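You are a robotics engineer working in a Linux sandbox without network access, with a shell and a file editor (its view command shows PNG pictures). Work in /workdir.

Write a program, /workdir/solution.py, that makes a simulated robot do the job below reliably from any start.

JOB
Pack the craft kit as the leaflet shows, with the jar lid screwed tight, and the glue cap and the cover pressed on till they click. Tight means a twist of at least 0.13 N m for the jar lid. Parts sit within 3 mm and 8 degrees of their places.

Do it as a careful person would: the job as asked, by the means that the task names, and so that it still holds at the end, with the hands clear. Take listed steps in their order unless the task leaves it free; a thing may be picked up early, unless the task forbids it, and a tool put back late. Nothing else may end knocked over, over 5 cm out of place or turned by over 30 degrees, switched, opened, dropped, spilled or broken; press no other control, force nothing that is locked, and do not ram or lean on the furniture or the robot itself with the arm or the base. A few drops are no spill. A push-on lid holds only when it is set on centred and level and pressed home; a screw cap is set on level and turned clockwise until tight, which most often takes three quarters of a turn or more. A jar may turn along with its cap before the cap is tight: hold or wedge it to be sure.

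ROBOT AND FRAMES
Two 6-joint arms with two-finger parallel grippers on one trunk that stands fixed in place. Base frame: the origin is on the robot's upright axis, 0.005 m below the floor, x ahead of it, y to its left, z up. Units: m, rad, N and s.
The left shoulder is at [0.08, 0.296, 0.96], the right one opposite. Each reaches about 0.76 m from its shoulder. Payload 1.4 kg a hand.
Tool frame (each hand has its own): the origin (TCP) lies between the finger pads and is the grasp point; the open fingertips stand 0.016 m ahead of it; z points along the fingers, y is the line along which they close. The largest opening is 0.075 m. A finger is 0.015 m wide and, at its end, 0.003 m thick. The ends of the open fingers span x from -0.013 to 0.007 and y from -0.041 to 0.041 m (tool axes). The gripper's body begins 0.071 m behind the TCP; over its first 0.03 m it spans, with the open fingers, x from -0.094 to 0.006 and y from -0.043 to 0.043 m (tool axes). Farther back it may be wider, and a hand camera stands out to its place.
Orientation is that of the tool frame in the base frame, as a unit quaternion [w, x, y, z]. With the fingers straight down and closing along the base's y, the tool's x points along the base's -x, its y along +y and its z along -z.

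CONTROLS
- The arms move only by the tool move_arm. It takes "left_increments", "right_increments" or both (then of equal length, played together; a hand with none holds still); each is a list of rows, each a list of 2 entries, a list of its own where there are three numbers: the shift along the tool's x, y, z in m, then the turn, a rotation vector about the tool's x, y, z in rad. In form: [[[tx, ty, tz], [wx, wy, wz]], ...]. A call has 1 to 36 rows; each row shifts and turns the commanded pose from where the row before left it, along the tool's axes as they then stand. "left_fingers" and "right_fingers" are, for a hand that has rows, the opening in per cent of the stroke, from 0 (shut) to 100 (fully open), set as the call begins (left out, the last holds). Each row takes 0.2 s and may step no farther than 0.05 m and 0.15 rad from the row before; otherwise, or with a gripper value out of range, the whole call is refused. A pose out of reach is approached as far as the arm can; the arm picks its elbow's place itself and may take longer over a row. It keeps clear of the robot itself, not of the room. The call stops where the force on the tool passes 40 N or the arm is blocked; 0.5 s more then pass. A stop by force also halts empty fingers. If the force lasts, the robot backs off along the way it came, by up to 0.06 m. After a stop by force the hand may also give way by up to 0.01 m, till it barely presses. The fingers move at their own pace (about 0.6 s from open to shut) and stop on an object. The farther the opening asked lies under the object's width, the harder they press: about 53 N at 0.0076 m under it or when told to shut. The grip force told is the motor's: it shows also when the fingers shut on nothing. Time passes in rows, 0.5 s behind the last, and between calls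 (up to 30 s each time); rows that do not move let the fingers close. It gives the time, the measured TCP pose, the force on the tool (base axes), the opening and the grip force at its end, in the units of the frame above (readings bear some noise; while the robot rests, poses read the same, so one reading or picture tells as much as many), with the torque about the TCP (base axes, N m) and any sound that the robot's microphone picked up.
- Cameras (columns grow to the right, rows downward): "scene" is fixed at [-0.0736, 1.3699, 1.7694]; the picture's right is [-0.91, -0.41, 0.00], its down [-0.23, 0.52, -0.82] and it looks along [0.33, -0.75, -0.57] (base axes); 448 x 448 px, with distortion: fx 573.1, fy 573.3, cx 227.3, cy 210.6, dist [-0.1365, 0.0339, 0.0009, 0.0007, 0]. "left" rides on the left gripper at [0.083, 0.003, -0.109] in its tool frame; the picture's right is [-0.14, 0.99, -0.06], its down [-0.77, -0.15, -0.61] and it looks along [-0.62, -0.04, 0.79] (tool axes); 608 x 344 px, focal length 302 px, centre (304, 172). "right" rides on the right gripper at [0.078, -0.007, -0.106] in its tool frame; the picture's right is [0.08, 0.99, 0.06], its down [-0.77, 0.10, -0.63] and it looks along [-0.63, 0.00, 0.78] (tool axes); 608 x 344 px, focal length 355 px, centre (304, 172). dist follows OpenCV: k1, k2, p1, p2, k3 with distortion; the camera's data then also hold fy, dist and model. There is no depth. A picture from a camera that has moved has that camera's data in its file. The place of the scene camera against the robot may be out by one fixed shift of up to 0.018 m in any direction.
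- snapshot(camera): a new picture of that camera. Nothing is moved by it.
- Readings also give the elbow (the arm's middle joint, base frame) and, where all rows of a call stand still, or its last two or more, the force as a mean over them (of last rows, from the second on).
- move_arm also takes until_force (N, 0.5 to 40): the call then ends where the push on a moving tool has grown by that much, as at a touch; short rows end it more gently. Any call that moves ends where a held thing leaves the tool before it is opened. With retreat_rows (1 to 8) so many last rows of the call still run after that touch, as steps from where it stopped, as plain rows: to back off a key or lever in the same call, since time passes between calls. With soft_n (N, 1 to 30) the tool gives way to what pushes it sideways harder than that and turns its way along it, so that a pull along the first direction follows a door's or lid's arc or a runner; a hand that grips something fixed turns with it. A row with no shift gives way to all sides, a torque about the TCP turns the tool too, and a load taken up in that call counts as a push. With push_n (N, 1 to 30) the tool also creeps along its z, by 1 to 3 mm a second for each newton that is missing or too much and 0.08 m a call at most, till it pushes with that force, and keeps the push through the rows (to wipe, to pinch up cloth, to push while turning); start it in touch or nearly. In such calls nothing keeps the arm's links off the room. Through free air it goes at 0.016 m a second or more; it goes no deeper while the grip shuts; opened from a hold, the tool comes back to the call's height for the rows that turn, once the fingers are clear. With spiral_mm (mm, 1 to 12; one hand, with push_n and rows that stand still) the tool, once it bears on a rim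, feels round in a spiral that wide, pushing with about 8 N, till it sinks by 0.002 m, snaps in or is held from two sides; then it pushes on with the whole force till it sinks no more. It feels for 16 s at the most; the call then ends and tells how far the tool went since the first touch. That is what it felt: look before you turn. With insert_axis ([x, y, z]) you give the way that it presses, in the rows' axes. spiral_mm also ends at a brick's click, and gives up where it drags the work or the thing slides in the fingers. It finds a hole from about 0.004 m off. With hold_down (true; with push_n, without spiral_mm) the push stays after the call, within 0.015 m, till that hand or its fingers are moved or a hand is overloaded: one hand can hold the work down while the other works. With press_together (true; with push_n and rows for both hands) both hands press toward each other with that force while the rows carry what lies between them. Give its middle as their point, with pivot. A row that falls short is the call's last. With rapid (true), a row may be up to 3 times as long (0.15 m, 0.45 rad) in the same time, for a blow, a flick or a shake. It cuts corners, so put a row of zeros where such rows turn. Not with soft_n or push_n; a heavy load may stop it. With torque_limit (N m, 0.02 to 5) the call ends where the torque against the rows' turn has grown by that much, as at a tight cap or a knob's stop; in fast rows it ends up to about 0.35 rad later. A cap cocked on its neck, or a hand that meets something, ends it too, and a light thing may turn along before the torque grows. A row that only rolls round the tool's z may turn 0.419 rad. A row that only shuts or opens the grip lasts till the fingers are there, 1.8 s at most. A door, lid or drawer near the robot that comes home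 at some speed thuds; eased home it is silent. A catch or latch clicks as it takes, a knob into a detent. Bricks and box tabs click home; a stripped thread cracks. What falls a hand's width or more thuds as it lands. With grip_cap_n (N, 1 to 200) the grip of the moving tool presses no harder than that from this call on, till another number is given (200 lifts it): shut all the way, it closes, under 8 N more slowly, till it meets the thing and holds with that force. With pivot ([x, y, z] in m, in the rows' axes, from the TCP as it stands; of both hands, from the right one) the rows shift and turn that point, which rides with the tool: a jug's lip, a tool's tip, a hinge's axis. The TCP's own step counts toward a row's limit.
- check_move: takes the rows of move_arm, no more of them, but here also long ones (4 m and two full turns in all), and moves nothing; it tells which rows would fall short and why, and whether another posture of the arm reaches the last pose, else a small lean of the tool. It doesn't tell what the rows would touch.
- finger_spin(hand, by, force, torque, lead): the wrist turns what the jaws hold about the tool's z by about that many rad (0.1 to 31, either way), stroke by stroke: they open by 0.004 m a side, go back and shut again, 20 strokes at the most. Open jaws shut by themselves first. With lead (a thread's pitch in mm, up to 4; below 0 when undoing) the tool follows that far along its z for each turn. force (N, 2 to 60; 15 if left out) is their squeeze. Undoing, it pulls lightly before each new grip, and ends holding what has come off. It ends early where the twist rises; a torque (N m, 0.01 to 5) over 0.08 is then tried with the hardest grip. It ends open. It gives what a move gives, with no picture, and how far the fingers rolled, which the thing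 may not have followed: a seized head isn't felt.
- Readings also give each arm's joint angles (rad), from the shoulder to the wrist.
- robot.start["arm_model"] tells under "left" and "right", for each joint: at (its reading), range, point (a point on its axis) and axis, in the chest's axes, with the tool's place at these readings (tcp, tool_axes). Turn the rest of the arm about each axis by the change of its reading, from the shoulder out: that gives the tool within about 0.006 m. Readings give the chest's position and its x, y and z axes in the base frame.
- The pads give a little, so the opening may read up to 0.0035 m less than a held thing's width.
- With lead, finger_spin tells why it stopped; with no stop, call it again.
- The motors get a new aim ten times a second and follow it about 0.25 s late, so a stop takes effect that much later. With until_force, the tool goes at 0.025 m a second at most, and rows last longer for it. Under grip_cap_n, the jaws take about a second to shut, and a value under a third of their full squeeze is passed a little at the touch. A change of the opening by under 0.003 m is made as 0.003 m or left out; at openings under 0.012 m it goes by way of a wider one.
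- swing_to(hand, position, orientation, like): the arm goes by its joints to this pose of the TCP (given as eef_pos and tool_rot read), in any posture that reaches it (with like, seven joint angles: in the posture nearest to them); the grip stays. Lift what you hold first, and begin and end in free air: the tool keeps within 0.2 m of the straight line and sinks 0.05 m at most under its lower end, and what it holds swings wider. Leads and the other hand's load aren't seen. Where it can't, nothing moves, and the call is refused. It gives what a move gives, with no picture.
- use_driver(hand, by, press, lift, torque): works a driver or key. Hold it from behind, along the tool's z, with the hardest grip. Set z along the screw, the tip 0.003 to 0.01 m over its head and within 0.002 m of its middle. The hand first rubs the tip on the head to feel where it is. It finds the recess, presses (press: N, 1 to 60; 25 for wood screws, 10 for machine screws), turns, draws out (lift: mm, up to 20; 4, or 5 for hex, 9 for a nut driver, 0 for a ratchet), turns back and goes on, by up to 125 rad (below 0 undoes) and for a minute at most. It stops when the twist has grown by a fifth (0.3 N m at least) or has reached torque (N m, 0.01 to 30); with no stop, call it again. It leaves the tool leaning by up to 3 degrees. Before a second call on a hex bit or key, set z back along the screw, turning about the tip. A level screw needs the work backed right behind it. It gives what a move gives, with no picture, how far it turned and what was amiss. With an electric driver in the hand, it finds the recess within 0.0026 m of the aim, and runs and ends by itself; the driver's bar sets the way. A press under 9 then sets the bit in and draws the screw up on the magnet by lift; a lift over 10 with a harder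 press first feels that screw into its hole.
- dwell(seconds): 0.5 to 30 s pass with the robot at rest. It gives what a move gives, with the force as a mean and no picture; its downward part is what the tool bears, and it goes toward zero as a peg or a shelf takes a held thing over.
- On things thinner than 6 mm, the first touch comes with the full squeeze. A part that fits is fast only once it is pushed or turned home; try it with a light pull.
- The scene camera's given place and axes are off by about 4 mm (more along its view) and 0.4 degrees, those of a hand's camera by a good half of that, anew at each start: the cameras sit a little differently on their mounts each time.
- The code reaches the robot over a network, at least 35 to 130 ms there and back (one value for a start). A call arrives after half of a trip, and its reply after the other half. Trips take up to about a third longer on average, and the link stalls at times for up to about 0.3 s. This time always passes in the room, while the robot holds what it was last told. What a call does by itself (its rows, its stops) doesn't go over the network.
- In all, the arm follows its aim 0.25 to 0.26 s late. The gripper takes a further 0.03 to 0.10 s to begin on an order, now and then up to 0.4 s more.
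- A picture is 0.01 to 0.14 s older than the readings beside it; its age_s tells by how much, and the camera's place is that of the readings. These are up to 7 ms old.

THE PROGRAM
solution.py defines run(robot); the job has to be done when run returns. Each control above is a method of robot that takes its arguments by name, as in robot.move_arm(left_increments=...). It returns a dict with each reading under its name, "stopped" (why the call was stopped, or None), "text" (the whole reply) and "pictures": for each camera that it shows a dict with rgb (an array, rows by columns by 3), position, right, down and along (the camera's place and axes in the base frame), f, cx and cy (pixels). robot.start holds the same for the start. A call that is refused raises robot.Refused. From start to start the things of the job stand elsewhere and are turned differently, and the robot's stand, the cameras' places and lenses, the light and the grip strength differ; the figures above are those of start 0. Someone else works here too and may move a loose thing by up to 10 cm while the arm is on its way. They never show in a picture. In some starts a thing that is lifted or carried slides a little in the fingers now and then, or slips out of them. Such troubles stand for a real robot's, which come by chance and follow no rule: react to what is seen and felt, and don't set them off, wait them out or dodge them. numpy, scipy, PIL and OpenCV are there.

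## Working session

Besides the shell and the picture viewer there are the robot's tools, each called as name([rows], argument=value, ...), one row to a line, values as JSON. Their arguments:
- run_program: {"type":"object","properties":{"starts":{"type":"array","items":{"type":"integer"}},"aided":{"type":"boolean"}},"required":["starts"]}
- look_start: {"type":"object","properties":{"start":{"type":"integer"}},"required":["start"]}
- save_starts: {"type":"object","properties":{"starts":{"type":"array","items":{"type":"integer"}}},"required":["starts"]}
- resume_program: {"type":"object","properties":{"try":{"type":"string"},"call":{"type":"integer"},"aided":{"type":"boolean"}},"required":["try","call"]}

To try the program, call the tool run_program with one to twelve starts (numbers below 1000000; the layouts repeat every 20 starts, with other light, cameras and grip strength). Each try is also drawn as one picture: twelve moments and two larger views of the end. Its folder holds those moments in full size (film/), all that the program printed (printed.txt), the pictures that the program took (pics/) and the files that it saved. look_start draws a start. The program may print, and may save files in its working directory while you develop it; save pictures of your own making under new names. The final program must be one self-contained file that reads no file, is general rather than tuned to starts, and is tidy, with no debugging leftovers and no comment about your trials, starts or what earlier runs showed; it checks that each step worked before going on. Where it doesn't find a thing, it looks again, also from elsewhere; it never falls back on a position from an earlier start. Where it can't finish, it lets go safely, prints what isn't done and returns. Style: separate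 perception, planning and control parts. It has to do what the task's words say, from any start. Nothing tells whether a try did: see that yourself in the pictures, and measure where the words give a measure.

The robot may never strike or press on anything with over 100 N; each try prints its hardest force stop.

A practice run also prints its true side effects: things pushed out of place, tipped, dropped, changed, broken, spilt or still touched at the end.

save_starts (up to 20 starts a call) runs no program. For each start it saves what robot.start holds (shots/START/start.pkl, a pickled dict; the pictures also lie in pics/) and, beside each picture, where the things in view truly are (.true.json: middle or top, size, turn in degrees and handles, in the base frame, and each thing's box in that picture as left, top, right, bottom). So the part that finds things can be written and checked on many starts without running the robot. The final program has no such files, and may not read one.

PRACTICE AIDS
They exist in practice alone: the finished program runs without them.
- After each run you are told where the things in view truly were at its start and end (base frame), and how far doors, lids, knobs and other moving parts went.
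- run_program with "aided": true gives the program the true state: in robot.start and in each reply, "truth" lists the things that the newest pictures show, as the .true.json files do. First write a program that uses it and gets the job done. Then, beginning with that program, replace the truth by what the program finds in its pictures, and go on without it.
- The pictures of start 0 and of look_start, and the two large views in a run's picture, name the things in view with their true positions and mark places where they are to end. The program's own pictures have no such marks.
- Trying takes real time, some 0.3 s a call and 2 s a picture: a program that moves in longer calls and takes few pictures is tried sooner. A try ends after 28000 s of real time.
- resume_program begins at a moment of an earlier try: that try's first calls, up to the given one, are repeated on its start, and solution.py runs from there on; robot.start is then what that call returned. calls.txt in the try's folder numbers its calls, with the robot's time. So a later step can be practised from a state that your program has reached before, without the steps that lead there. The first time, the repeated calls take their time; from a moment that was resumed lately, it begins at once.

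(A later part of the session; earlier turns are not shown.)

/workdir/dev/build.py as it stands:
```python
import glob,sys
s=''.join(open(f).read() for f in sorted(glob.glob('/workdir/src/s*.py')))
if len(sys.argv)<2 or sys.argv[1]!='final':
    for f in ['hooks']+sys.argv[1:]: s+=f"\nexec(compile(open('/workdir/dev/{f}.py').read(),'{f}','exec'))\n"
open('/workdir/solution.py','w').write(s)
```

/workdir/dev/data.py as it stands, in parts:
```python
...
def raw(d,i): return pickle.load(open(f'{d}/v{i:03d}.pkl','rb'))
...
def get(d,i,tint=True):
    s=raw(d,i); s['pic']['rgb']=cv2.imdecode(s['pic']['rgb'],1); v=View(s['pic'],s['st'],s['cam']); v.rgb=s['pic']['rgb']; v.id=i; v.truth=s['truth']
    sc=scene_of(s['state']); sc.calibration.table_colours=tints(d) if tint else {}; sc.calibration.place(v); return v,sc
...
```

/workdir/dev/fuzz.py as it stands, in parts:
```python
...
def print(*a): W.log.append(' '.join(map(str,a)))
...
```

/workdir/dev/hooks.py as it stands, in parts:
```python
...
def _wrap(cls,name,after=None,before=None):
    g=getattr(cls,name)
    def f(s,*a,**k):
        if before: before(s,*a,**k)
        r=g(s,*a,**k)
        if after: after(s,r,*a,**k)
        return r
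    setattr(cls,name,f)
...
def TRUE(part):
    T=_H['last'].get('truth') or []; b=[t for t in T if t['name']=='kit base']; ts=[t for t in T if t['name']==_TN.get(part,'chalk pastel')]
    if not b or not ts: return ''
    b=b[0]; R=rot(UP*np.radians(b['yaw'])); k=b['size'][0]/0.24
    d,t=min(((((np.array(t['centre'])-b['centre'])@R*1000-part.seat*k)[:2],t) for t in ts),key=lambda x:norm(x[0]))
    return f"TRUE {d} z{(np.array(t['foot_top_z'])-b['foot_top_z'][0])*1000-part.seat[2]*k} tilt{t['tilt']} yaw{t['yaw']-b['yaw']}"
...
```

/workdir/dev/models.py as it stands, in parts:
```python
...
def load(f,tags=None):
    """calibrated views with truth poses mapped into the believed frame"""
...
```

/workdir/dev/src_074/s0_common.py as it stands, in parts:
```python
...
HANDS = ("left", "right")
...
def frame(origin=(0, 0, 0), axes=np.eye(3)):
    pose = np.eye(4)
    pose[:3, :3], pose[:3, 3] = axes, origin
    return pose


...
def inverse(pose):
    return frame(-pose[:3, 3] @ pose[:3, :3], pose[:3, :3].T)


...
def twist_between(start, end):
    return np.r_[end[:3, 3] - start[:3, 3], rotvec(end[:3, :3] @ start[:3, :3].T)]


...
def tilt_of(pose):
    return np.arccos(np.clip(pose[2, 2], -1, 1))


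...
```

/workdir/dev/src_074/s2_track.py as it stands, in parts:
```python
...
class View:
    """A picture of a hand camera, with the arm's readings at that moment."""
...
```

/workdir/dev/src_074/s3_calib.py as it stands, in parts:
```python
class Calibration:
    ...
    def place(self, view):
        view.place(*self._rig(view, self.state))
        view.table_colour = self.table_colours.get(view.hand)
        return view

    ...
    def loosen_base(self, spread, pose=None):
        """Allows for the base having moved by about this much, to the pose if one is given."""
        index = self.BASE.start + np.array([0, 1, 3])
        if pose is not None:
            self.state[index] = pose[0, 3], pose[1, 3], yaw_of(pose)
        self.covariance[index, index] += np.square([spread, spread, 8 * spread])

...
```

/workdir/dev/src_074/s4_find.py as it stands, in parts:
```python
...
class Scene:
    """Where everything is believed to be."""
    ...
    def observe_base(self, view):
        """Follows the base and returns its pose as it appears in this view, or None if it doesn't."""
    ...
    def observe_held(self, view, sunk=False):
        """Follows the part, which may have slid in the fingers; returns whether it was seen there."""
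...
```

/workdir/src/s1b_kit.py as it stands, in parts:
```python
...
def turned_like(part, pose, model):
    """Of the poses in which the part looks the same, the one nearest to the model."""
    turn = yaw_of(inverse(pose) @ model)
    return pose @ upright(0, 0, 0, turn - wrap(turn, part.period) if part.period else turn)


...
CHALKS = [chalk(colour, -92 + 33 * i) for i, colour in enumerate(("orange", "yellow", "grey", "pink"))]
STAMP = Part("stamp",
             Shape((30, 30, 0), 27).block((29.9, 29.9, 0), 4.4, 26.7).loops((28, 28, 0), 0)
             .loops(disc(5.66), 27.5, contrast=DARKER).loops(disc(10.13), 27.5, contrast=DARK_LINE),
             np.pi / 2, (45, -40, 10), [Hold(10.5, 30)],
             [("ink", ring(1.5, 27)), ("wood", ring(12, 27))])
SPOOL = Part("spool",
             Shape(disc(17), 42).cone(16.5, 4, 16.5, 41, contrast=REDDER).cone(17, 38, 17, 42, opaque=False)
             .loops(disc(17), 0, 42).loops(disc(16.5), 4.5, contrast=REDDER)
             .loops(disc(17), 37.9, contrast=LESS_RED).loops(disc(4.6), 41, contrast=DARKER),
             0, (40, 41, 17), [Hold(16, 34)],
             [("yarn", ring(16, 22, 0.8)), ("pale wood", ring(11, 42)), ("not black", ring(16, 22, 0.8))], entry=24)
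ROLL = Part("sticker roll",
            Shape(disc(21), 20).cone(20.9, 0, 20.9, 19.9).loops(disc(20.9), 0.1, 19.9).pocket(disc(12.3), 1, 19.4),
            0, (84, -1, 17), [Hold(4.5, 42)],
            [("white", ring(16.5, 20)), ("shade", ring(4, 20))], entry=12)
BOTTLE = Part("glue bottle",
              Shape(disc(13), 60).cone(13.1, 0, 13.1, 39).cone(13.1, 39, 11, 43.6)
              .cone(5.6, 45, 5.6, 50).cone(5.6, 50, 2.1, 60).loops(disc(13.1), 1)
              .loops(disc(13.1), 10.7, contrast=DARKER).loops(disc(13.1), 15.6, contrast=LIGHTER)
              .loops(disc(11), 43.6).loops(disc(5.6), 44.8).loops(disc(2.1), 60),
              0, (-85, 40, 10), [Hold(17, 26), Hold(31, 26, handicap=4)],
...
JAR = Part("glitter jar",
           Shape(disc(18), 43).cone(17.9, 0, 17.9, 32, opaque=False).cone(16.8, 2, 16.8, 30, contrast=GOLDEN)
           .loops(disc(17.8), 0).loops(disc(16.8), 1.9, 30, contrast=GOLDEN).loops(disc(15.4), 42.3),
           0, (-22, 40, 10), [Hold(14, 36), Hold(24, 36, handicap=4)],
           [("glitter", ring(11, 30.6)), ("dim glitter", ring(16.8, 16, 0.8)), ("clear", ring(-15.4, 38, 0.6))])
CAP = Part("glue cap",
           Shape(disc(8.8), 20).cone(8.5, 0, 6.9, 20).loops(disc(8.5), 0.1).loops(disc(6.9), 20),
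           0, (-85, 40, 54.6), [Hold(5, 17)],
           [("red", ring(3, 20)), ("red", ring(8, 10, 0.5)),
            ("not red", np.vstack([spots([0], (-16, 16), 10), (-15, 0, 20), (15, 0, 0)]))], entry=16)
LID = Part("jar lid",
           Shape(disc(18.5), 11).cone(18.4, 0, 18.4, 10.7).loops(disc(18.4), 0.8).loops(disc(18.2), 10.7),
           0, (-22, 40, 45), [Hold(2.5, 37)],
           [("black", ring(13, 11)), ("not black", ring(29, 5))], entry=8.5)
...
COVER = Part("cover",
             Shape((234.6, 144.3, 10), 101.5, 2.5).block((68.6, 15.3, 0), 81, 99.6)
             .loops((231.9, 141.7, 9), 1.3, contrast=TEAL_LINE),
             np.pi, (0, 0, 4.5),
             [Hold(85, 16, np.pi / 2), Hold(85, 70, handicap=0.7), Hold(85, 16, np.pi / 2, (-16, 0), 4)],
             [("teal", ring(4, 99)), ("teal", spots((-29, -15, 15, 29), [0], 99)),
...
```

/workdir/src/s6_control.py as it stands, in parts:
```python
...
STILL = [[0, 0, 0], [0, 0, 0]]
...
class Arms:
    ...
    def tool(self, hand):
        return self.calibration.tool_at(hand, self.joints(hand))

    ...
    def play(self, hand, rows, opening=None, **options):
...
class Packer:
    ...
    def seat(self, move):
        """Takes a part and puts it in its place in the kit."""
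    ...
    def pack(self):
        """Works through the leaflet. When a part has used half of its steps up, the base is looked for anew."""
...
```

```bash
cd /workdir && cat src/s2_track.py; grep -l "gauge jar" runs/*/log.txt runs/*/*/log.txt 2>/dev/null
```

```text
# ======================================================================================
# Perception
# ======================================================================================


class View:
    """A picture of a hand camera, with the arm's readings at that moment."""

    FINGER = [(6, 0, 16), (-6, 0, 16), (6, 2, 16), (7, 9, -14), (8, 28, -55), (8, 28, -70), (-72, 0, -62)]
    PALM = list(itertools.product((8, -94), (-66, 66), (-62, -90)))

    def __init__(self, picture, readings, hand):
        reading = tool_reading(readings, hand)
        self.hand, self.joints, self.opening = hand, backward(hand, reading), readings[hand + "_opening"]
        self.focal, self.centre = picture["f"], np.array([picture["cx"], picture["cy"]]) - 0.5
        u, _, v = np.linalg.svd(np.array([picture["right"], picture["down"], picture["along"]]).T)
        self.given_mount = inverse(reading) @ frame(picture["position"], u @ v)
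        self.image = cv2.GaussianBlur(np.asarray(picture["rgb"], np.float32), (0, 0), 0.6)
        self.table_colour = None
        self.place(reading, self.given_mount)

    def place(self, tool, mount):
        """Sets where the tool and the camera truly are, and masks the gripper out."""
        self.tool, self.camera = tool, tool @ mount
        self.free = np.ones(self.image.shape[:2], np.uint8)
        finger = np.array(self.FINGER) * MM + [0, self.opening / 2, 0]
        for side in (-1, 1):
            self.blank(self.free, apply(tool, finger[[0, 1, 2, 3, 6]] * [1, side, 1]), 4)
            self.blank(self.free, apply(tool, finger[[1, 3, 4, 5, 6]] * [1, side, 1]), 5)
        self.blank(self.free, apply(tool, np.array(self.PALM) * MM), 12)

    def pixels(self, points):
        local = (points - self.camera[:3, 3]) @ self.camera[:3, :3]
        return local[..., :2] * (self.focal / np.maximum(local[..., 2:], 0.002)) + self.centre

    def blank(self, mask, points, margin):
        polygon = cv2.convexHull(np.clip(self.pixels(points), -2e4, 2e4).round().astype(np.int32))
        cv2.fillConvexPoly(mask, polygon, 0)
        cv2.polylines(mask, [polygon], True, 0, 2 * margin)

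    def mask_without(self, hulls):
        mask = self.free.copy()
        for hull in hulls:
            self.blank(mask, hull, 3)
        return mask

    @staticmethod
    def within(pixels, mask):
        height, width = mask.shape
        x, y = pixels[..., 0] + 0.5, pixels[..., 1] + 0.5
        inside = (x > 4) & (x < width - 4) & (y > 4) & (y < height - 4)
        return inside & (mask[(y * inside).astype(int), (x * inside).astype(int)] > 0)

    def edge_pixels(self, points, tangents):
        pixels = self.pixels(points)
        along = unit(self.pixels(points + 1e-4 * tangents) - pixels)
        return pixels, along[..., ::-1] * [1, -1]

    def nearest_edges(self, pixels, normals, contrasts, spread):
        """For each pixel: the offset of the likeliest edge along its normal, and a weight."""
        reach = max(2.5, np.ceil(2.5 * spread)) + 3
        offsets = np.arange(-reach, reach + 0.1, 0.5)
        line = pixels[:, None] + offsets[:, None] * normals[:, None]
        own = sum(sample(self.image, line + k * normals[:, None, ::-1] * [1, -1]) for k in (-0.7, 0.7)) / 2
        profile, count = own.copy(), np.ones(len(own))
        for k in (-2, -1, 1, 2):
            alike = (norm(np.roll(pixels, k, 0) - pixels) < 9) & ((np.roll(normals, k, 0) * normals).sum(1) > 0.8)
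            profile[alike] += np.roll(own, k, 0)[alike]
            count += alike
        profile /= count[:, None, None]
        tinted = np.einsum("npc,nc->np", profile, contrasts[:, :3])
        slope = np.select([contrasts[:, 3:] > 0, contrasts.any(1, keepdims=True)],
                          [tinted[:, 6:-6] - np.maximum(tinted[:, :-12], tinted[:, 12:]),
                           tinted[:, 7:-5] - tinted[:, 5:-7]], norm(profile[:, 7:-5] - profile[:, 5:-7]))
        before, here, after, offsets = slope[:, :-2], np.maximum(slope[:, 1:-1], 0), slope[:, 2:], offsets[7:-7]
        score = here / (here + 5) * np.exp(-0.5 * (offsets / spread) ** 2) * ((here >= before) & (here > after))
        best = np.arange(len(pixels)), score.argmax(1)
        curve = np.minimum(before[best] - 2 * here[best] + after[best], -1e-6)
        return offsets[best[1]] + np.clip(0.25 * (before[best] - after[best]) / curve, -0.5, 0.5), score[best]

    def edge_field(self):
        """Edge strength and direction per pixel, as a vector of the doubled angle."""
        gx, gy = cv2.Sobel(self.image, -1, 1, 0) / 8, cv2.Sobel(self.image, -1, 0, 1) / 8
        xx, xy, yy = (np.einsum("ijc,ijc->ij", a, b) for a, b in ((gx, gx), (gx, gy), (gy, gy)))
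        return cv2.GaussianBlur(np.dstack([xx - yy, 2 * xy]) * (self.free / (xx + yy + 16))[..., None], (0, 0), 1.5)

    def tones(self):
        """The pixels' tones against the table as it shows in this picture."""
        colours = self.image[self.free > 0][::7]
        table = colours[(np.abs(tones_of(colours / self.table_colour)) < [0.1, 0.16, 0.35]).all(1)]
        return tones_of(self.image / np.median(np.vstack([table, [self.table_colour] * 300]), 0).astype(np.float32))

    def likeness(self, colour, pixels):
        """From 0 to 1: how well the pixels match a colour of the palette, or with "not", fail to."""
        middle, spread = PALETTE[colour.removeprefix("not ")]
        distance = np.square((sample(self.tones, pixels) - middle) / spread).sum(-1)
        return 1 - 1 / (1 + (distance / 4) ** 3) if colour.startswith("not ") else 1 / (1 + (distance / 7) ** 3)


def tones_of(colours):
    """Red over green, blue over green and brightness, on a soft log scale; the table's colour counts as (1, 1, 1)."""
    red, green, blue = np.moveaxis(np.log(colours + 0.4), -1, 0)
    return np.stack([red - green, blue - green, np.log((colours.mean(-1) + 0.4) / 1.4)], -1)


def sample(image, pixels):
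    """Bilinear samples at an array of pixels."""
    count = pixels.size // 2
    grid = np.zeros((count // 256 + 1, 256, 2), np.float32)
    grid.reshape(-1, 2)[:count] = pixels.reshape(-1, 2)
    values = cv2.remap(image, grid, None, cv2.INTER_LINEAR, borderMode=cv2.BORDER_REPLICATE)
    return values.reshape(-1, *image.shape[2:])[:count].reshape(pixels.shape[:-1] + image.shape[2:])


def doubled(normals):
    return np.stack([normals[..., 0] ** 2 - normals[..., 1] ** 2, 2 * normals[..., 0] * normals[..., 1]], -1)


class Fit:
    """Fits a shape's edges to a picture, starting from a guess.

    leeway holds the standard deviations of the guess: three shifts and three turns along the given axes.
    """

    def __init__(self, view, shape, size, guess, leeway, hidden_by=(), search=0, spread=3, axes=np.eye(3)):
        self.view, self.shape, self.size, self.guess = view, shape, size, guess
        self.stiffness = np.kron(np.eye(2), axes) @ np.diag(1 / np.square(leeway)) @ np.kron(np.eye(2), axes.T)
        self.mask = view.mask_without(hidden_by)
        self.pose, self.quality, self.count, self.share = guess, 0.0, 0, 0.0
        self.covariance = np.linalg.inv(self.stiffness)
        for start in [guess] + (self._seeds(search) if search else []):
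            self._refine(start, spread)

    @property
    def support(self):
        """The quality, marked down where it rests on few edges."""
        return self.quality * self.count / (self.count + 15)

    def departure(self):
        """By how many pixels the edges found lie off those of the guess."""
        rows = self._rows(self.pose, self._edges(self.pose)[0])[2]
        return np.sqrt(np.mean(np.square(rows @ twist_between(self.pose, self.guess))))

    def _edges(self, pose):
        marks = self.shape.edges(apply(inverse(pose), self.view.camera[:3, 3]) / self.size)
        keep = self.view.within(self.view.pixels(apply(pose, marks[:, :3] * self.size)), self.mask)
        return marks[keep], keep.sum() / max(len(keep), 1)

    def _rows(self, pose, marks):
        """Pixels and normals of the edges, and how a twist of the shape moves them along the normals."""
        view, points = self.view, apply(pose, marks[:, :3] * self.size)
        pixels, normals = view.edge_pixels(points, marks[:, 3:6] @ pose[:3, :3].T)
        depth = (points - view.camera[:3, 3]) @ view.camera[:3, 2:3]
        push = np.c_[normals * view.focal, -(normals * (pixels - view.centre)).sum(1)] / depth @ view.camera[:3, :3].T
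        return pixels, normals, np.c_[push, np.cross(points - pose[:3, 3], push)]

    def _seeds(self, search):
        """Poses near the guess at which the edges, slid over the picture, match best."""
        marks, found = self._edges(self.guess)[0], []
        if len(marks) < 12:
            return []
        marks = marks[::len(marks) // 200 + 1]
        steps = np.arange(-search, search + 1, 2.0)
        slides = np.stack(np.meshgrid(steps, steps), -1).reshape(-1, 2)
        turn_step = 4 / max(np.abs(self._rows(self.guess, marks)[2][:, 5]).max(), 1e-6)
        turn_count = min(int(2 / np.sqrt(self.stiffness[5, 5]) / turn_step), 4)
        for k in range(-turn_count, turn_count + 1):
            pose = nudged(self.guess, np.r_[0, 0, 0, UP * k * turn_step])
            pixels, normals, rows = self._rows(pose, marks)
            score = np.einsum("spk,pk->s", sample(self.view.edge_field, pixels + slides[:, None]), doubled(normals))
            grid = score.reshape(len(steps), -1)
            solver = np.linalg.solve(rows.T @ rows + 4 * self.stiffness, rows.T)
            found += [(score[i], pose, solver @ (normals @ slides[i]))
                      for i in np.flatnonzero((grid == cv2.dilate(grid, np.ones((3, 3)))) & (grid > 0.6 * grid.max()))]
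        return [nudged(pose, twist) for _, pose, twist in sorted(found, key=lambda f: -f[0])[:3]]

    def _refine(self, pose, spread):
        for spreads in ((spread, spread, 2, 2), (1.5, 1.2, 1, 1, 1)):
            marks, share = self._edges(pose)
            if len(marks) < 12:
                return
            for s in spreads:
                pixels, normals, rows = self._rows(pose, marks)
                offsets, weights = self.view.nearest_edges(pixels, normals, marks[:, 6:], s)
                weighted = rows.T * weights / (s * s * (0.5 + len(marks) / 200))
                covariance = np.linalg.inv(weighted @ rows + self.stiffness)
                pull = weighted @ offsets + self.stiffness @ twist_between(pose, self.guess)
                pose = nudged(pose, covariance @ pull)
        if weights.sum() / (len(marks) + 15) > self.support:
            self.pose, self.quality, self.count, self.share = pose, weights.mean(), len(marks), share
            self.covariance = covariance


runs/063_start274/log.txt
```

```bash
cd /workdir && grep -n -A14 "def jar_hangs" -r dev/src_0* dev/final_0*.py | head -30; python dev/t_sink2.py "jar lid" 04 05 06 07 2>&1 | tail -50; grep -n "gauge\|MOVE\|pic " runs/063_start274/log.txt | tail -50 | cut -c1-170
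```

```text
dev/src_062/s4_find.py:337:    def jar_hangs(self, view):
dev/src_062/s4_find.py-338-        """Whether the lid, which has just been lifted off the jar, had caught the thread and took the jar along."""
dev/src_062/s4_find.py-339-        seat = self.seat(JAR, self.observe_base(view))
dev/src_062/s4_find.py-340-        sight = functools.partial(Sighting, view, JAR, self.size, hidden_by=self.in_front(view, JAR, seat),
dev/src_062/s4_find.py-341-                                  group=self.in_kit(JAR))
dev/src_062/s4_find.py-342-        raised = sight(shifted(seat, UP * 0.007), [0.002, 0.002, 0.001, 0.06, 0.06, 0.03], search=8)
dev/src_062/s4_find.py-343-        return raised.quality > sight(seat, LEVEL_IN_SEAT).quality + 0.22
dev/src_062/s4_find.py-344-
dev/src_062/s4_find.py-345-    def observe_seated(self, view, part, base):
dev/src_062/s4_find.py-346-        """Whether the part is seen in its seat; None if this view can't tell."""
dev/src_062/s4_find.py-347-        seat, group = base @ frame(part.seat * self.size), self.in_kit(part)
dev/src_062/s4_find.py-348-        hidden_by = self.in_front(view, part, seat)
dev/src_062/s4_find.py-349-        free = Sighting(view, part, self.size, seat, IN_SEAT, hidden_by, 12, group=group)
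dev/src_062/s4_find.py-350-        if free.share < 0.4 or free.count < 25:
dev/src_062/s4_find.py-351-            return None
141 126
cols: seen xy z tilt | true xy zlo zhi tilt | F | dtool
0 [  0.   -2.2   0.    0.1 -22.2  11.8   0.   -0.5  -2.3  -1.9 -13.2]
5 [ 0.1  3.1  0.   0.2  2.7 13.7  0.   0.3 -1.4 -1.3 -9. ]
50 [ 0.5  4.3  0.2  0.9  3.8 14.9  0.   2.6 -0.   0.  -7.2]
95 [ 1.4  6.2  0.5  1.7  6.  17.2  3.   7.5  1.   1.1 -5.6]
100 [  3.4   7.8   2.1  12.2  44.1  57.1 180.    9.2   1.5   1.4  -4.5]
044_start202 [  0.6   8.9   0.6   0.9   7.1  20.1 176.    8.5   0.3  -1.1  -3.9]
044_start202 [  2.1   8.9   0.4   2.2   6.1  20.1 176.    7.6  -1.5  -1.7  -3.3]
044_start202 [  2.4   8.7   0.5   2.6   6.1  20.1 176.    8.3   0.3   0.   -2.6]
044_start202 [  2.    8.9   0.4   2.3   6.1  20.1 176.    7.1  -1.1  -1.   -3.2]
055_start235 [ 3.3  8.5  0.1  2.4  5.3 19.3  5.   8.  -2.3  2.1 -6.5]
055_start235 [ 0.4  4.3  0.4  1.   4.3 15.3  0.   9.3 -1.1  1.8 -6.8]
058_start241 [ 3.   7.6  0.3  3.5  7.4 18.4  1.   6.3 -2.9 -1.3 -7. ]
058_start241 [ 0.1  6.   2.8  1.3  7.4 18.4  1.   9.6 -1.1 -1.1 -4.7]
058_start245 [ 0.4  7.7  0.3  1.3  6.9 18.9  1.   8.3  0.  -0.1 -3.9]
058_start245 [ 1.   4.4  0.5  1.2  3.9 14.9  0.   2.1 -0.7  0.  -6.9]
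058_start249 [ 3.1  6.4  2.2  1.9  7.9 17.9  0.   8.2  0.7  0.7 -3.6]
058_start249 [  1.9   2.9   0.2   1.7   2.9  14.9   2.    4.4  -0.2  -0.5 -10.4]
058_start250 [ 1.9  8.5  0.1  1.5  5.5 18.5  2.   6.6 -1.1 -0.2 -5.2]
058_start250 [ 1.2  6.2  3.9  0.8  4.5 18.5  4.   9.2  0.5 -0.5 -6.4]
059_start256 [ 1.2  6.9  4.   1.2  6.6 18.6  2.   3.9 -1.1 -0.3 -4.8]
059_start256 [ 1.3  4.7  0.2  1.6  4.6 16.6  2.   3.5  0.5  0.6 -6.8]
060_start274 [ 4.3  7.   0.3  2.8  3.8 17.8  4.   4.  -2.4  0.8 -7.7]
060_start274 [ 5.5  6.5 10.   5.7  1.8 20.8 11.   8.5 -5.6  3.  -6.1]
062_start274 [ 0.5  3.7  0.4  0.7  3.8 14.8  0.   3.   1.   0.2 -7.6]
062_start274 [ 0.6  4.1  0.1  0.6  3.8 14.8  0.   0.7 -0.8  0.2 -8.1]
063_start274 [ 0.4  4.   0.2  0.6  3.8 14.8  0.   3.8 -0.8 -0.7 -8.7]
063_start274 [  0.4   3.8   0.1   0.6   3.8  14.8   0.    1.4  -0.3  -0.6 -10.1]
064_start276 [ 0.5  8.   0.6  0.4  7.6 18.6  0.  11.4 -0.5 -0.5 -5. ]
064_start276 [ 0.7  4.7  0.2  1.4  4.6 16.6  1.   2.3  0.   0.1 -5.5]
066_start304 [ 1.1  7.9  0.3  0.8  7.4 18.4  1.   7.4  0.9  0.9 -3.8]
066_start304 [ 1.6  7.2  0.7  0.3  6.4 17.4  1.   1.9 -0.7  0.9 -5. ]
066_start304 [ 0.3  5.6  3.9  1.1  3.4 17.4  4.   2.5 -0.6  1.2 -5.2]
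071_start341 [ 1.9  7.6  0.1  1.1  7.4 18.4  0.   4.   0.1  1.8 -4.4]
071_start341 [ 0.2  3.9  0.2  0.1  3.4 14.4  1.   1.8  0.4  0.6 -7.9]
071_start345 [ 0.2  5.9  0.3  1.2  5.9 16.9  0.   2.1  0.2 -0.7 -6.6]
071_start345 [ 0.7  4.5  0.4  1.2  3.9 14.9  0.   1.2 -0.6  0.  -6.8]
071_start350 [ 1.   8.   0.2  0.6  6.5 17.5  0.   9.9  1.  -0.2 -4.5]
071_start350 [ 0.4  5.   0.3  1.   3.5 14.5  0.   1.9 -0.6 -1.1 -7.1]
1:MOVE @399 jar lid seat left lean0 w37 cost0.0 [484.5 223.6] [432.3  70.9] cpu0
3:  #401 pic 1
7:  #403 pic 2
12:  #406 pic 3
19:  #410 pic 4
24:  #412 pic 5
29:  #414 pic 6
34: gauge [-1.   0.6 33.  -0.4 -0.2  0. ] TRUE [-0.5 -0.4] z[32.7 43.7] tilt1 yaw27.0
35: gauge jar TRUE [0.6 0.4] z[ 0.2 43.2] tilt0 yaw28.0
37:  #416 pic 7
42: gauge [ 0.4  1.2 10.2  0.1 -0.3 -0. ] TRUE [-0.4  0.6] z[ 9.8 20.8] tilt0 yaw27.0
43: gauge jar TRUE [0.6 0.4] z[ 0.2 43.2] tilt0 yaw28.0
45:  #418 pic 8
50: gauge [ 0.5  0.2 12.  -0.  -0.1  0. ] TRUE [0.6 0.4] z[11.8 22.8] tilt0 yaw27.0
51: gauge jar TRUE [0.6 0.4] z[ 0.2 43.2] tilt0 yaw28.0
53:  #420 pic 9
58: gaugeS [-0.4  0.2  4.   0.1  0.2 -0. ] TRUE [ 0.4 -0.5] z[ 3.8 14.8] tilt0 yaw27.0
59: gauge jar TRUE [ 0.4 -0.5] z[ 0.2 43.2] tilt0 yaw28.0
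62:  #423 pic 10
67: gauge [-0.2 -1.   9.3 -0.1  0.4 -0. ] TRUE [ 1.4 -0.7] z[ 9.8 20.8] tilt0 yaw47.0
68: gauge jar TRUE [ 1.4 -0.7] z[ 6.2 48.2] tilt0 yaw44.0
71:  #426 pic 11
76: gauge [-0.2 -0.4 12.8 -0.2  0.  -0. ] TRUE [ 0.4 -0.5] z[12.8 24.8] tilt0 yaw46.0
77: gauge jar TRUE [ 0.4 -0.5] z[10.2 52.2] tilt0 yaw44.0
79:  #428 pic 12
84: gaugeS [-0.4  0.1  3.8 -0.   0.1  0. ] TRUE [ 0.4 -0.5] z[ 3.8 14.8] tilt0 yaw46.0
85: gauge jar TRUE [ 0.4 -0.5] z[ 0.2 43.2] tilt0 yaw44.0
88:  #431 pic 13
```

```bash
cd /workdir && cat > dev/x_lid2.py <<'E'
def MAIN(P):
    for p in CHALKS+[STAMP,SPOOL,ROLL,BOTTLE,JAR,CAP]: P.scene.seated[p]=p.seat
    P.scene.fast.add(CAP)
    for h in HANDS: P.arms.play(h,[STILL]*3,0.075)
    P.planner.rounds=1
    P.pack()
_wrap(Packer,'gauge',lambda s,r,m,**a:LOG(' gauge jar',TRUE(JAR)))
_un=Scene.undone
Scene.undone=lambda s:[p for p in _un(s) if p is not COVER and p not in s.seated]
E
python dev/build.py x_lid2
```

```text
(no output)
```

resume_program(try="080_start415", call=350, aided=true)

```text
start 415: the program ran to its end; ended at 631 s after 68 calls; force stops 0; side effects: none; picture: runs/081_start415/film.png
truly, at the start (base frame, m): kit base middle [0.473, -0.04, 0.763], turned -86.0 degrees; chalk pastel middle [0.429, 0.267, 0.751], turned 172.0 degrees; chalk pastel middle [0.662, 0.132, 0.751], turned -119.0 degrees; chalk pastel middle [0.586, 0.252, 0.751], turned -133.0 degrees; chalk pastel middle [0.658, 0.336, 0.751], turned -97.0 degrees; glue bottle middle [0.294, -0.264, 0.773], turned 129.0 degrees; glitter jar middle [0.604, 0.084, 0.764], turned 111.0 degrees; yarn spool middle [0.605, -0.008, 0.764], turned -65.0 degrees; sticker roll middle [0.361, 0.267, 0.753], turned 143.0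 degrees; stamp block middle [0.295, -0.306, 0.757], turned -86.0 degrees; bottle cap middle [0.524, 0.323, 0.753], turned 45.0 degrees; kit cover middle [0.465, -0.301, 0.793], turned 177.0 degrees; venus ball middle [0.409, 0.604, 0.769], turned -54.0 degrees; saturn ball middle [0.463, 0.637, 0.773], turned -40.0 degrees; neptune ball middle [0.395, 0.689, 0.771], turned -64.0 degrees; jupiter ball middle [0.563, 0.563, 0.778], turned -69.0 degrees
truly, at the end (base frame, m): kit base middle [0.402, 0.013, 0.763], turned -79.0 degrees; chalk pastel middle [0.361, 0.095, 0.76], turned 101.0 degrees; chalk pastel middle [0.367, 0.064, 0.76], turned -79.0 degrees; chalk pastel middle [0.373, 0.033, 0.76], turned -79.0 degrees; chalk pastel middle [0.379, 0.002, 0.76], turned -79.0 degrees; glue bottle middle [0.424, 0.102, 0.782], turned 138.0 degrees; glitter jar middle [0.436, 0.041, 0.774], turned 81.0 degrees; yarn spool middle [0.447, -0.017, 0.78], turned -67.0 degrees; sticker roll middle [0.415, -0.066, 0.77], turned 74.0 degrees; stamp block middle [0.373, -0.037, 0.766], turned -169.0 degrees; bottle cap middle [0.424, 0.102, 0.807], turned 39.0 degrees; jar lid middle [0.436, 0.041, 0.797], turned -171.0 degrees; kit cover middle [0.465, -0.301, 0.793], turned 177.0 degrees
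```

```bash
cd /workdir && cp dev/final_079.py solution.py; grep "gauge\|MOVE\|SETB\|DONE" runs/081_start415/log.txt | cut -c1-150; sed -n 1,200p src/s0_common.py | grep -n "def \|^[A-Z_, ]* =" ; cat src/s3_calib.py | sed -n 1,117p
```

```text
MOVE @41 jar lid seat left lean0 w37 cost0.0 [288.6 -70.5] [428.6  52.6] cpu27
 gauge [ 0.3  0.5 25.7  0.2  0.3  0. ] TRUE [0.6 0.9] z[25.3 36.3] tilt1 yaw-92.0
 gauge jar TRUE [ 0.4 -0.1] z[ 0.3 42.3] tilt0 yaw160.0
 gauge [ 0.9  0.4 11.8  0.1  0.2  0. ] TRUE [0.6 0.9] z[11.3 22.3] tilt1 yaw-92.0
 gauge jar TRUE [ 0.4 -0.1] z[ 0.3 42.3] tilt0 yaw160.0
 gauge [ 0.5  0.4 11.4 -0.1 -0.  -0. ] TRUE [ 0.4 -0.1] z[11.3 21.3] tilt0 yaw-92.0
 gauge jar TRUE [ 0.4 -0.1] z[ 0.3 42.3] tilt0 yaw160.0
 gaugeS [0.1 0.2 5.2 0.3 0.  0. ] TRUE [ 0.4 -0.1] z[ 4.3 15.3] tilt0 yaw-92.0
 gauge jar TRUE [ 0.4 -0.1] z[ 0.3 42.3] tilt0 yaw160.0
 DONE jar lid TRUE [ 0.4 -0.1] z[ 5.3 15.3] tilt0 yaw-92.0
21:MM = 0.001
22:UP = np.array([0.0, 0.0, 1.0])
23:HANDS = ("left", "right")
24:FULL_OPENING = 0.075
25:TIP = 0.016
28:def rot(vector):
32:def rotvec(matrix):
37:def frame(origin=(0, 0, 0), axes=np.eye(3)):
43:def upright(x, y, z, yaw=0.0):
47:def inverse(pose):
51:def apply(pose, points):
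55:def shifted(pose, shift):
59:def nudged(pose, twist):
64:def twist_between(start, end):
68:def yaw_of(pose):
72:def level(pose):
76:def tilt_of(pose):
80:def wrap(angle, period=2 * np.pi):
84:def norm(vectors):
88:def unit(vectors):
92:def outline_distance(x, y, length, width, radius):
98:def tool_reading(readings, hand):
108:INWARD = {"left": -1, "right": 1}
109:ROOT = {hand: np.array([0.06, -0.3 * INWARD[hand], 0.96]) for hand in HANDS}
110:SHOULDER, UPPER_ARM, FOREARM, WRIST, HAND, TCP_OFFSET, ELBOW_ZERO = 0.02, 0.264, 0.2522, 0.0739, 0.1664, 0.044, 0.24
111:JOINT_LIMITS = np.array([[-1.6, -1.2, 0.12, -1.52, -1.45, -2.03], [1.6, 2.0, 2.7, 1.52, 1.45, 2.03]])
112:JOINT_STIFFNESS = np.array([250, 380, 300, 25, 20, 9])
115:def turns(axis, angles):
125:def frames(origins, axes):
131:def forward(hand, joints):
142:def limited(joints, least_elbow=JOINT_LIMITS[0, 2]):
148:def give(hand, joints):
154:def backward(hand, poses):
class Calibration:
    """Kalman filter over the arms' errors, the kit's scale and the base's pose, fed with sightings of the base."""

    ARM = {"left": slice(0, 12), "right": slice(12, 24)}  # joint offsets, sag per lever, camera turn
    TRUNK, BASE, SCALE = slice(24, 30), slice(30, 34), 34
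    CHEST = frame((0, 0, 0.96))
    PLAY = np.diag(np.square([0.001, 0.0012, 0.001, 0.003, 0.003, 0.003]))

    def __init__(self):
        arm = [0] * 6 + [0.01, 0.01, 0.05] + [0] * 3
        arm_spread = [0.012] * 3 + [0.04, 0.03, 0.03] + [0.015, 0.015, 0.05] + [0.003] * 3
        self.state = np.array(2 * arm + [0, 0, 0, 0, -0.01, 0] + [0.5, 0, 0.74, 0] + [0.97])
        self.covariance = np.diag(np.square(2 * arm_spread + [0.01, 0.004, 0.003, 0.006, 0.01, 0.003] +
                                            [1, 1, 0.015, 3] + [0.03]))
        self.mounts, self.table_colours = {}, {}

    @property
    def base(self):
        return upright(*self.state[self.BASE])

    @property
    def table(self):
        return self.state[self.BASE][2]

    @property
    def size(self):
        """Metres per nominal millimetre of the kit."""
        return self.state[self.SCALE] * MM

    def _trunk(self, state):
        return nudged(self.CHEST, state[self.TRUNK]) @ inverse(self.CHEST)

    def _joint_errors(self, hand, joints, state):
        arm = state[self.ARM[hand]]
        tool, chain = forward(hand, joints)
        middle = tool[..., :3, 3] + tool[..., :3, :3] @ [-0.03, 0, -0.12]
        levers = ((middle[..., None, :] - chain[..., :3, :]) * turns(2, joints[..., 0])[..., None, :, 0]).sum(-1)
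        return arm[:6] + (levers * arm[6:9]) @ np.eye(6)[1:4]

    def tool_at(self, hand, joints, state=None):
        """Where the tool truly is at these joint readings."""
        state = self.state if state is None else state
        return self._trunk(state) @ forward(hand, joints + self._joint_errors(hand, joints, state))[0]

    def joints_for(self, hand, poses):
        """The joint readings at which the tool truly is at these poses."""
        joints = backward(hand, inverse(self._trunk(self.state)) @ poses)
        readings = joints - self._joint_errors(hand, joints - self.state[self.ARM[hand]][:6], self.state)
        readings[..., 2] *= joints[..., 2] > 0
        return readings

    def _rig(self, view, state):
        mount = frame(axes=rot(state[self.ARM[view.hand]][9:])) @ self.mounts.get(view.hand, view.given_mount)
        return self.tool_at(view.hand, view.joints, state), mount

    def place(self, view):
        view.place(*self._rig(view, self.state))
        view.table_colour = self.table_colours.get(view.hand)
        return view

    def see_table(self, views):
        """Measures each camera's colour cast on the table in front of the robot."""
        points = spots(np.linspace(0.28, 0.65, 40), np.linspace(-0.4, 0.4, 80), self.table)
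        for hand in HANDS:
            colours = [sample(view.image, pixels)[view.within(pixels, view.free)]
                       for view in views if view.hand == hand for pixels in [view.pixels(points)]]
            self.table_colours[hand] = np.median(np.vstack(colours), 0)

    def see_fingers(self, views):
        """Measures where a hand's camera sits against the open fingertips; returns whether they were made out."""
        fingers, fits = Shape(disc(1), 0, 1.0), []
        for side in (-1, 1):
            fingers.lines(*((np.array(FINGERTIP) + [0, views[0].opening / 2 / MM, 0]) * [1, side, 1]))
        for view in views:
            view.place(np.eye(4), view.given_mount)
            view.free[:] = 1
            for depth in np.linspace(-0.008, 0.008, 5):
                guess = frame(depth * view.camera[:3, 2])
                fit = Fit(view, fingers, MM, guess, [0.003] * 3 + [1e-5] * 3, search=20)
                fits.append(Fit(view, fingers, MM, fit.pose, [0.003] * 3 + [1e-5] * 3))
        best = max(fits, key=lambda fit: fit.quality)
        self.mounts[best.view.hand] = inverse(best.pose) @ best.view.given_mount
        return best.quality > 0.74

    def loosen_base(self, spread, pose=None):
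        """Allows for the base having moved by about this much, to the pose if one is given."""
        index = self.BASE.start + np.array([0, 1, 3])
        if pose is not None:
            self.state[index] = pose[0, 3], pose[1, 3], yaw_of(pose)
        self.covariance[index, index] += np.square([spread, spread, 8 * spread])

    def see_base(self, view, fit, gate=60):
        """Takes a sighting in, unless it is at odds with what is known."""
        seen = inverse(view.camera) @ fit.pose

        def miss(state):
            tool, mount = self._rig(view, state)
            scaled = frame(seen[:3, 3] * state[self.SCALE] * MM / fit.size, seen[:3, :3])
            return twist_between(upright(*state[self.BASE]), tool @ mount @ scaled)

        lever = np.eye(6)
        lever[:3, 3:] = np.cross(np.eye(3), fit.pose[:3, 3] - view.camera[:3, 3]).T
        noise, state = fit.covariance + lever @ self.PLAY @ lever.T, self.state
        for _ in range(2):
            here = miss(state)
            slope = np.array([miss(state + step) - here for step in 1e-4 * np.eye(len(state))]).T / 1e-4
            surprise = -here - slope @ (self.state - state)
            weight = np.linalg.inv(slope @ self.covariance @ slope.T + noise)
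            gain = self.covariance @ slope.T @ weight
            state = self.state + gain @ surprise
        if surprise @ weight @ surprise > gate:
            return False
        covariance = self.covariance - gain @ slope @ self.covariance
        self.state, self.covariance = state, (covariance + covariance.T) / 2
        return True
```

```bash
cd /workdir/dev && cat models.py | head -8; cat > t_415.py <<'E'
from data import *
import json
np.set_printoptions(suppress=True,precision=1,linewidth=200)
d='/workdir/runs/081_start415'
ids=[int(f[-7:-4]) for f in sorted(glob.glob(d+'/v*.pkl'))]
held=[i for i in ids if raw(d,i)['state']['held']]
v0,sc=get(d,held[-1])
def TW(a,b): return twist_between(a,b)*([1000]*3+[57.3]*3)
def view(n):
    p=json.load(open(f'/workdir/runs/080_start415/pics/{n}_left.json')); p['rgb']=cv2.imread(f'/workdir/runs/080_start415/pics/{n}_left.png')[...,::-1].copy()
    u,_,w=np.linalg.svd(np.array([p['right'],p['down'],p['along']]).T)
    T=frame(p['position'],u@w)@inverse(v0.given_mount)
    from scipy.spatial.transform import Rotation as R
    q=R.from_matrix(T[:3,:3]).as_quat()
    v=View(p,{'left_eef_pos':T[:3,3],'left_tool_rot':np.r_[q[3],q[:3]],'left_opening':v0.opening},'left'); v.rgb=p['rgb']
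    return sc.calibration.place(v)
PICS=(401,404,408,410,412,415,417,419,423,429,432,435,439,444,446,450,455,461)
if __name__=='__main__':
    start=sc.in_hand.copy(); sc.calibration.loosen_base(0.005)
    for n in PICS:
        v=view(n); base=sc.observe_base(v); ok=sc.observe_held(v,n in(412,419))
        pose=v.tool@sc.in_hand
        print(n,ok,TW(start,sc.in_hand),'' if base is None else TW(turned_like(LID,sc.seat(LID,base),pose),pose),v.tool[:3,3]*1000,round(np.degrees(np.pi-tilt_of(v.tool)),1))
E
python t_415.py
```

```text
# parametric shapes for bundle fitting (dev only)
import glob
for f_ in sorted(glob.glob('/workdir/src/s*.py')): exec(compile(open(f_).read(),f_,'exec'))
import pickle,glob
def base_shape_g(g):
    s=Shape((240,150,12.5),41,3.0).block((240,g['H'],g['rl']),0,g['zl']).block((g['dw'],g['dh'],g['rd']),g['zl'],g['zd'])
    rim=g['zd']-g['ch']
    for i in range(4):
401 True [ 1.6  0.   1.9  0.  -0.   0. ] [-141.5 -119.9  -20.3   -0.2   -0.6   -0. ] [284.4 -65.4 786.4] 0.5
404 True [ 1.5  0.   2.1  0.  -0.1  0. ] [ 1.8  0.8 30.7  0.3 -0.8 -0. ] [428.6  54.5 837. ] 0.6
408 True [ 1.6 -0.   1.9  0.  -0.1  0. ] [-1.6 -0.7  9.8 -0.1 -0.3 -0. ] [425.8  54.5 817.1] 0.3
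410 True [ 1.5 -0.   2.   0.  -0.1  0. ] [-1.  -0.2 11.5  0.  -0.6 -0. ] [426.7  54.8 818.3] 0.5
412 True [ 1.9 -0.1  0.6 -0.  -0.1 -0. ] [-2.2  0.8  8.   0.1 -0.7 -0. ] [426.2  56.5 812.6] 0.6
415 True [ 1.7 -0.   0.9 -0.  -0.1 -0. ] [ 0.2 -0.6 16.4 -0.  -0.8 -0. ] [428.1  55.5 822.6] 0.8
417 True [ 1.7 -0.1  0.9 -0.  -0.  -0. ] [-1.3 -0.5 11.5 -0.1 -0.3  0. ] [427.   55.5 816.9] 0.3
419 True [ 1.2 -0.1  0.6 -0.  -4.5 -0. ] [-4.7  2.5  7.2 -1.6 -3.  -0. ] [424.1  58.3 811.5] 1.1
423 True [ 1.2 -0.1  0.6 -0.  -4.5 -0. ] [-1.6  0.7 11.4 -2.3 -3.9 -0. ] [426.   55.9 817.4] 0.4
429 True [ 1.3 -0.1  0.5 -0.  -4.5 -0. ] [-3.3 -1.8 12.2  0.1 -0.4  0. ] [430.9  51.7 818. ] 4.2
432 True [ 1.3 -0.1  0.5 -0.  -4.5 -0. ] [-1.7 -2.6 12.4  0.1 -0.1  0. ] [434.7  51.8 817.3] 4.5
435 True [ 1.3 -0.1  0.5 -0.  -4.5 -0. ] [-1.4 -2.6 12.4  0.2  0.   0. ] [437.2  52.9 817.2] 4.5
439 True [ 1.2 -0.1  0.6 -0.  -4.5 -0. ] [-0.6 -1.4 12.   0.1  0.2  0. ] [439.7  54.4 816.6] 4.6
444 True [ 1.3 -0.1  0.5 -0.  -4.5 -0. ] [ 0.1 -0.3 11.9  0.2 -0.2  0. ] [440.1  55.4 816. ] 4.4
446 True [ 0.2 -0.1  1.1 -0.  -8.9 -0. ] [-1.4  0.3  9.9 -1.6 -3.3 -0. ] [438.3  56.4 813.6] 5.2
450 True [ 0.6 -0.3  0.3 -0.  -9.  -0. ] [ 0.4 -0.5 11.9 -2.1 -4.3 -0. ] [441.   54.7 817. ] 4.3
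455 True [-0.1 -0.1  2.1 -0.  -8.9 -0. ] [ 1.8 -1.4 12.5 -1.5 -3.  -0. ] [443.   53.9 819.6] 5.9
461 True [-0.1 -0.1  2.1 -0.  -8.8 -0. ] [-3.5  2.  10.1 -0.9 -1.6 -0. ] [437.6  57.5 816.8] 7.3
```

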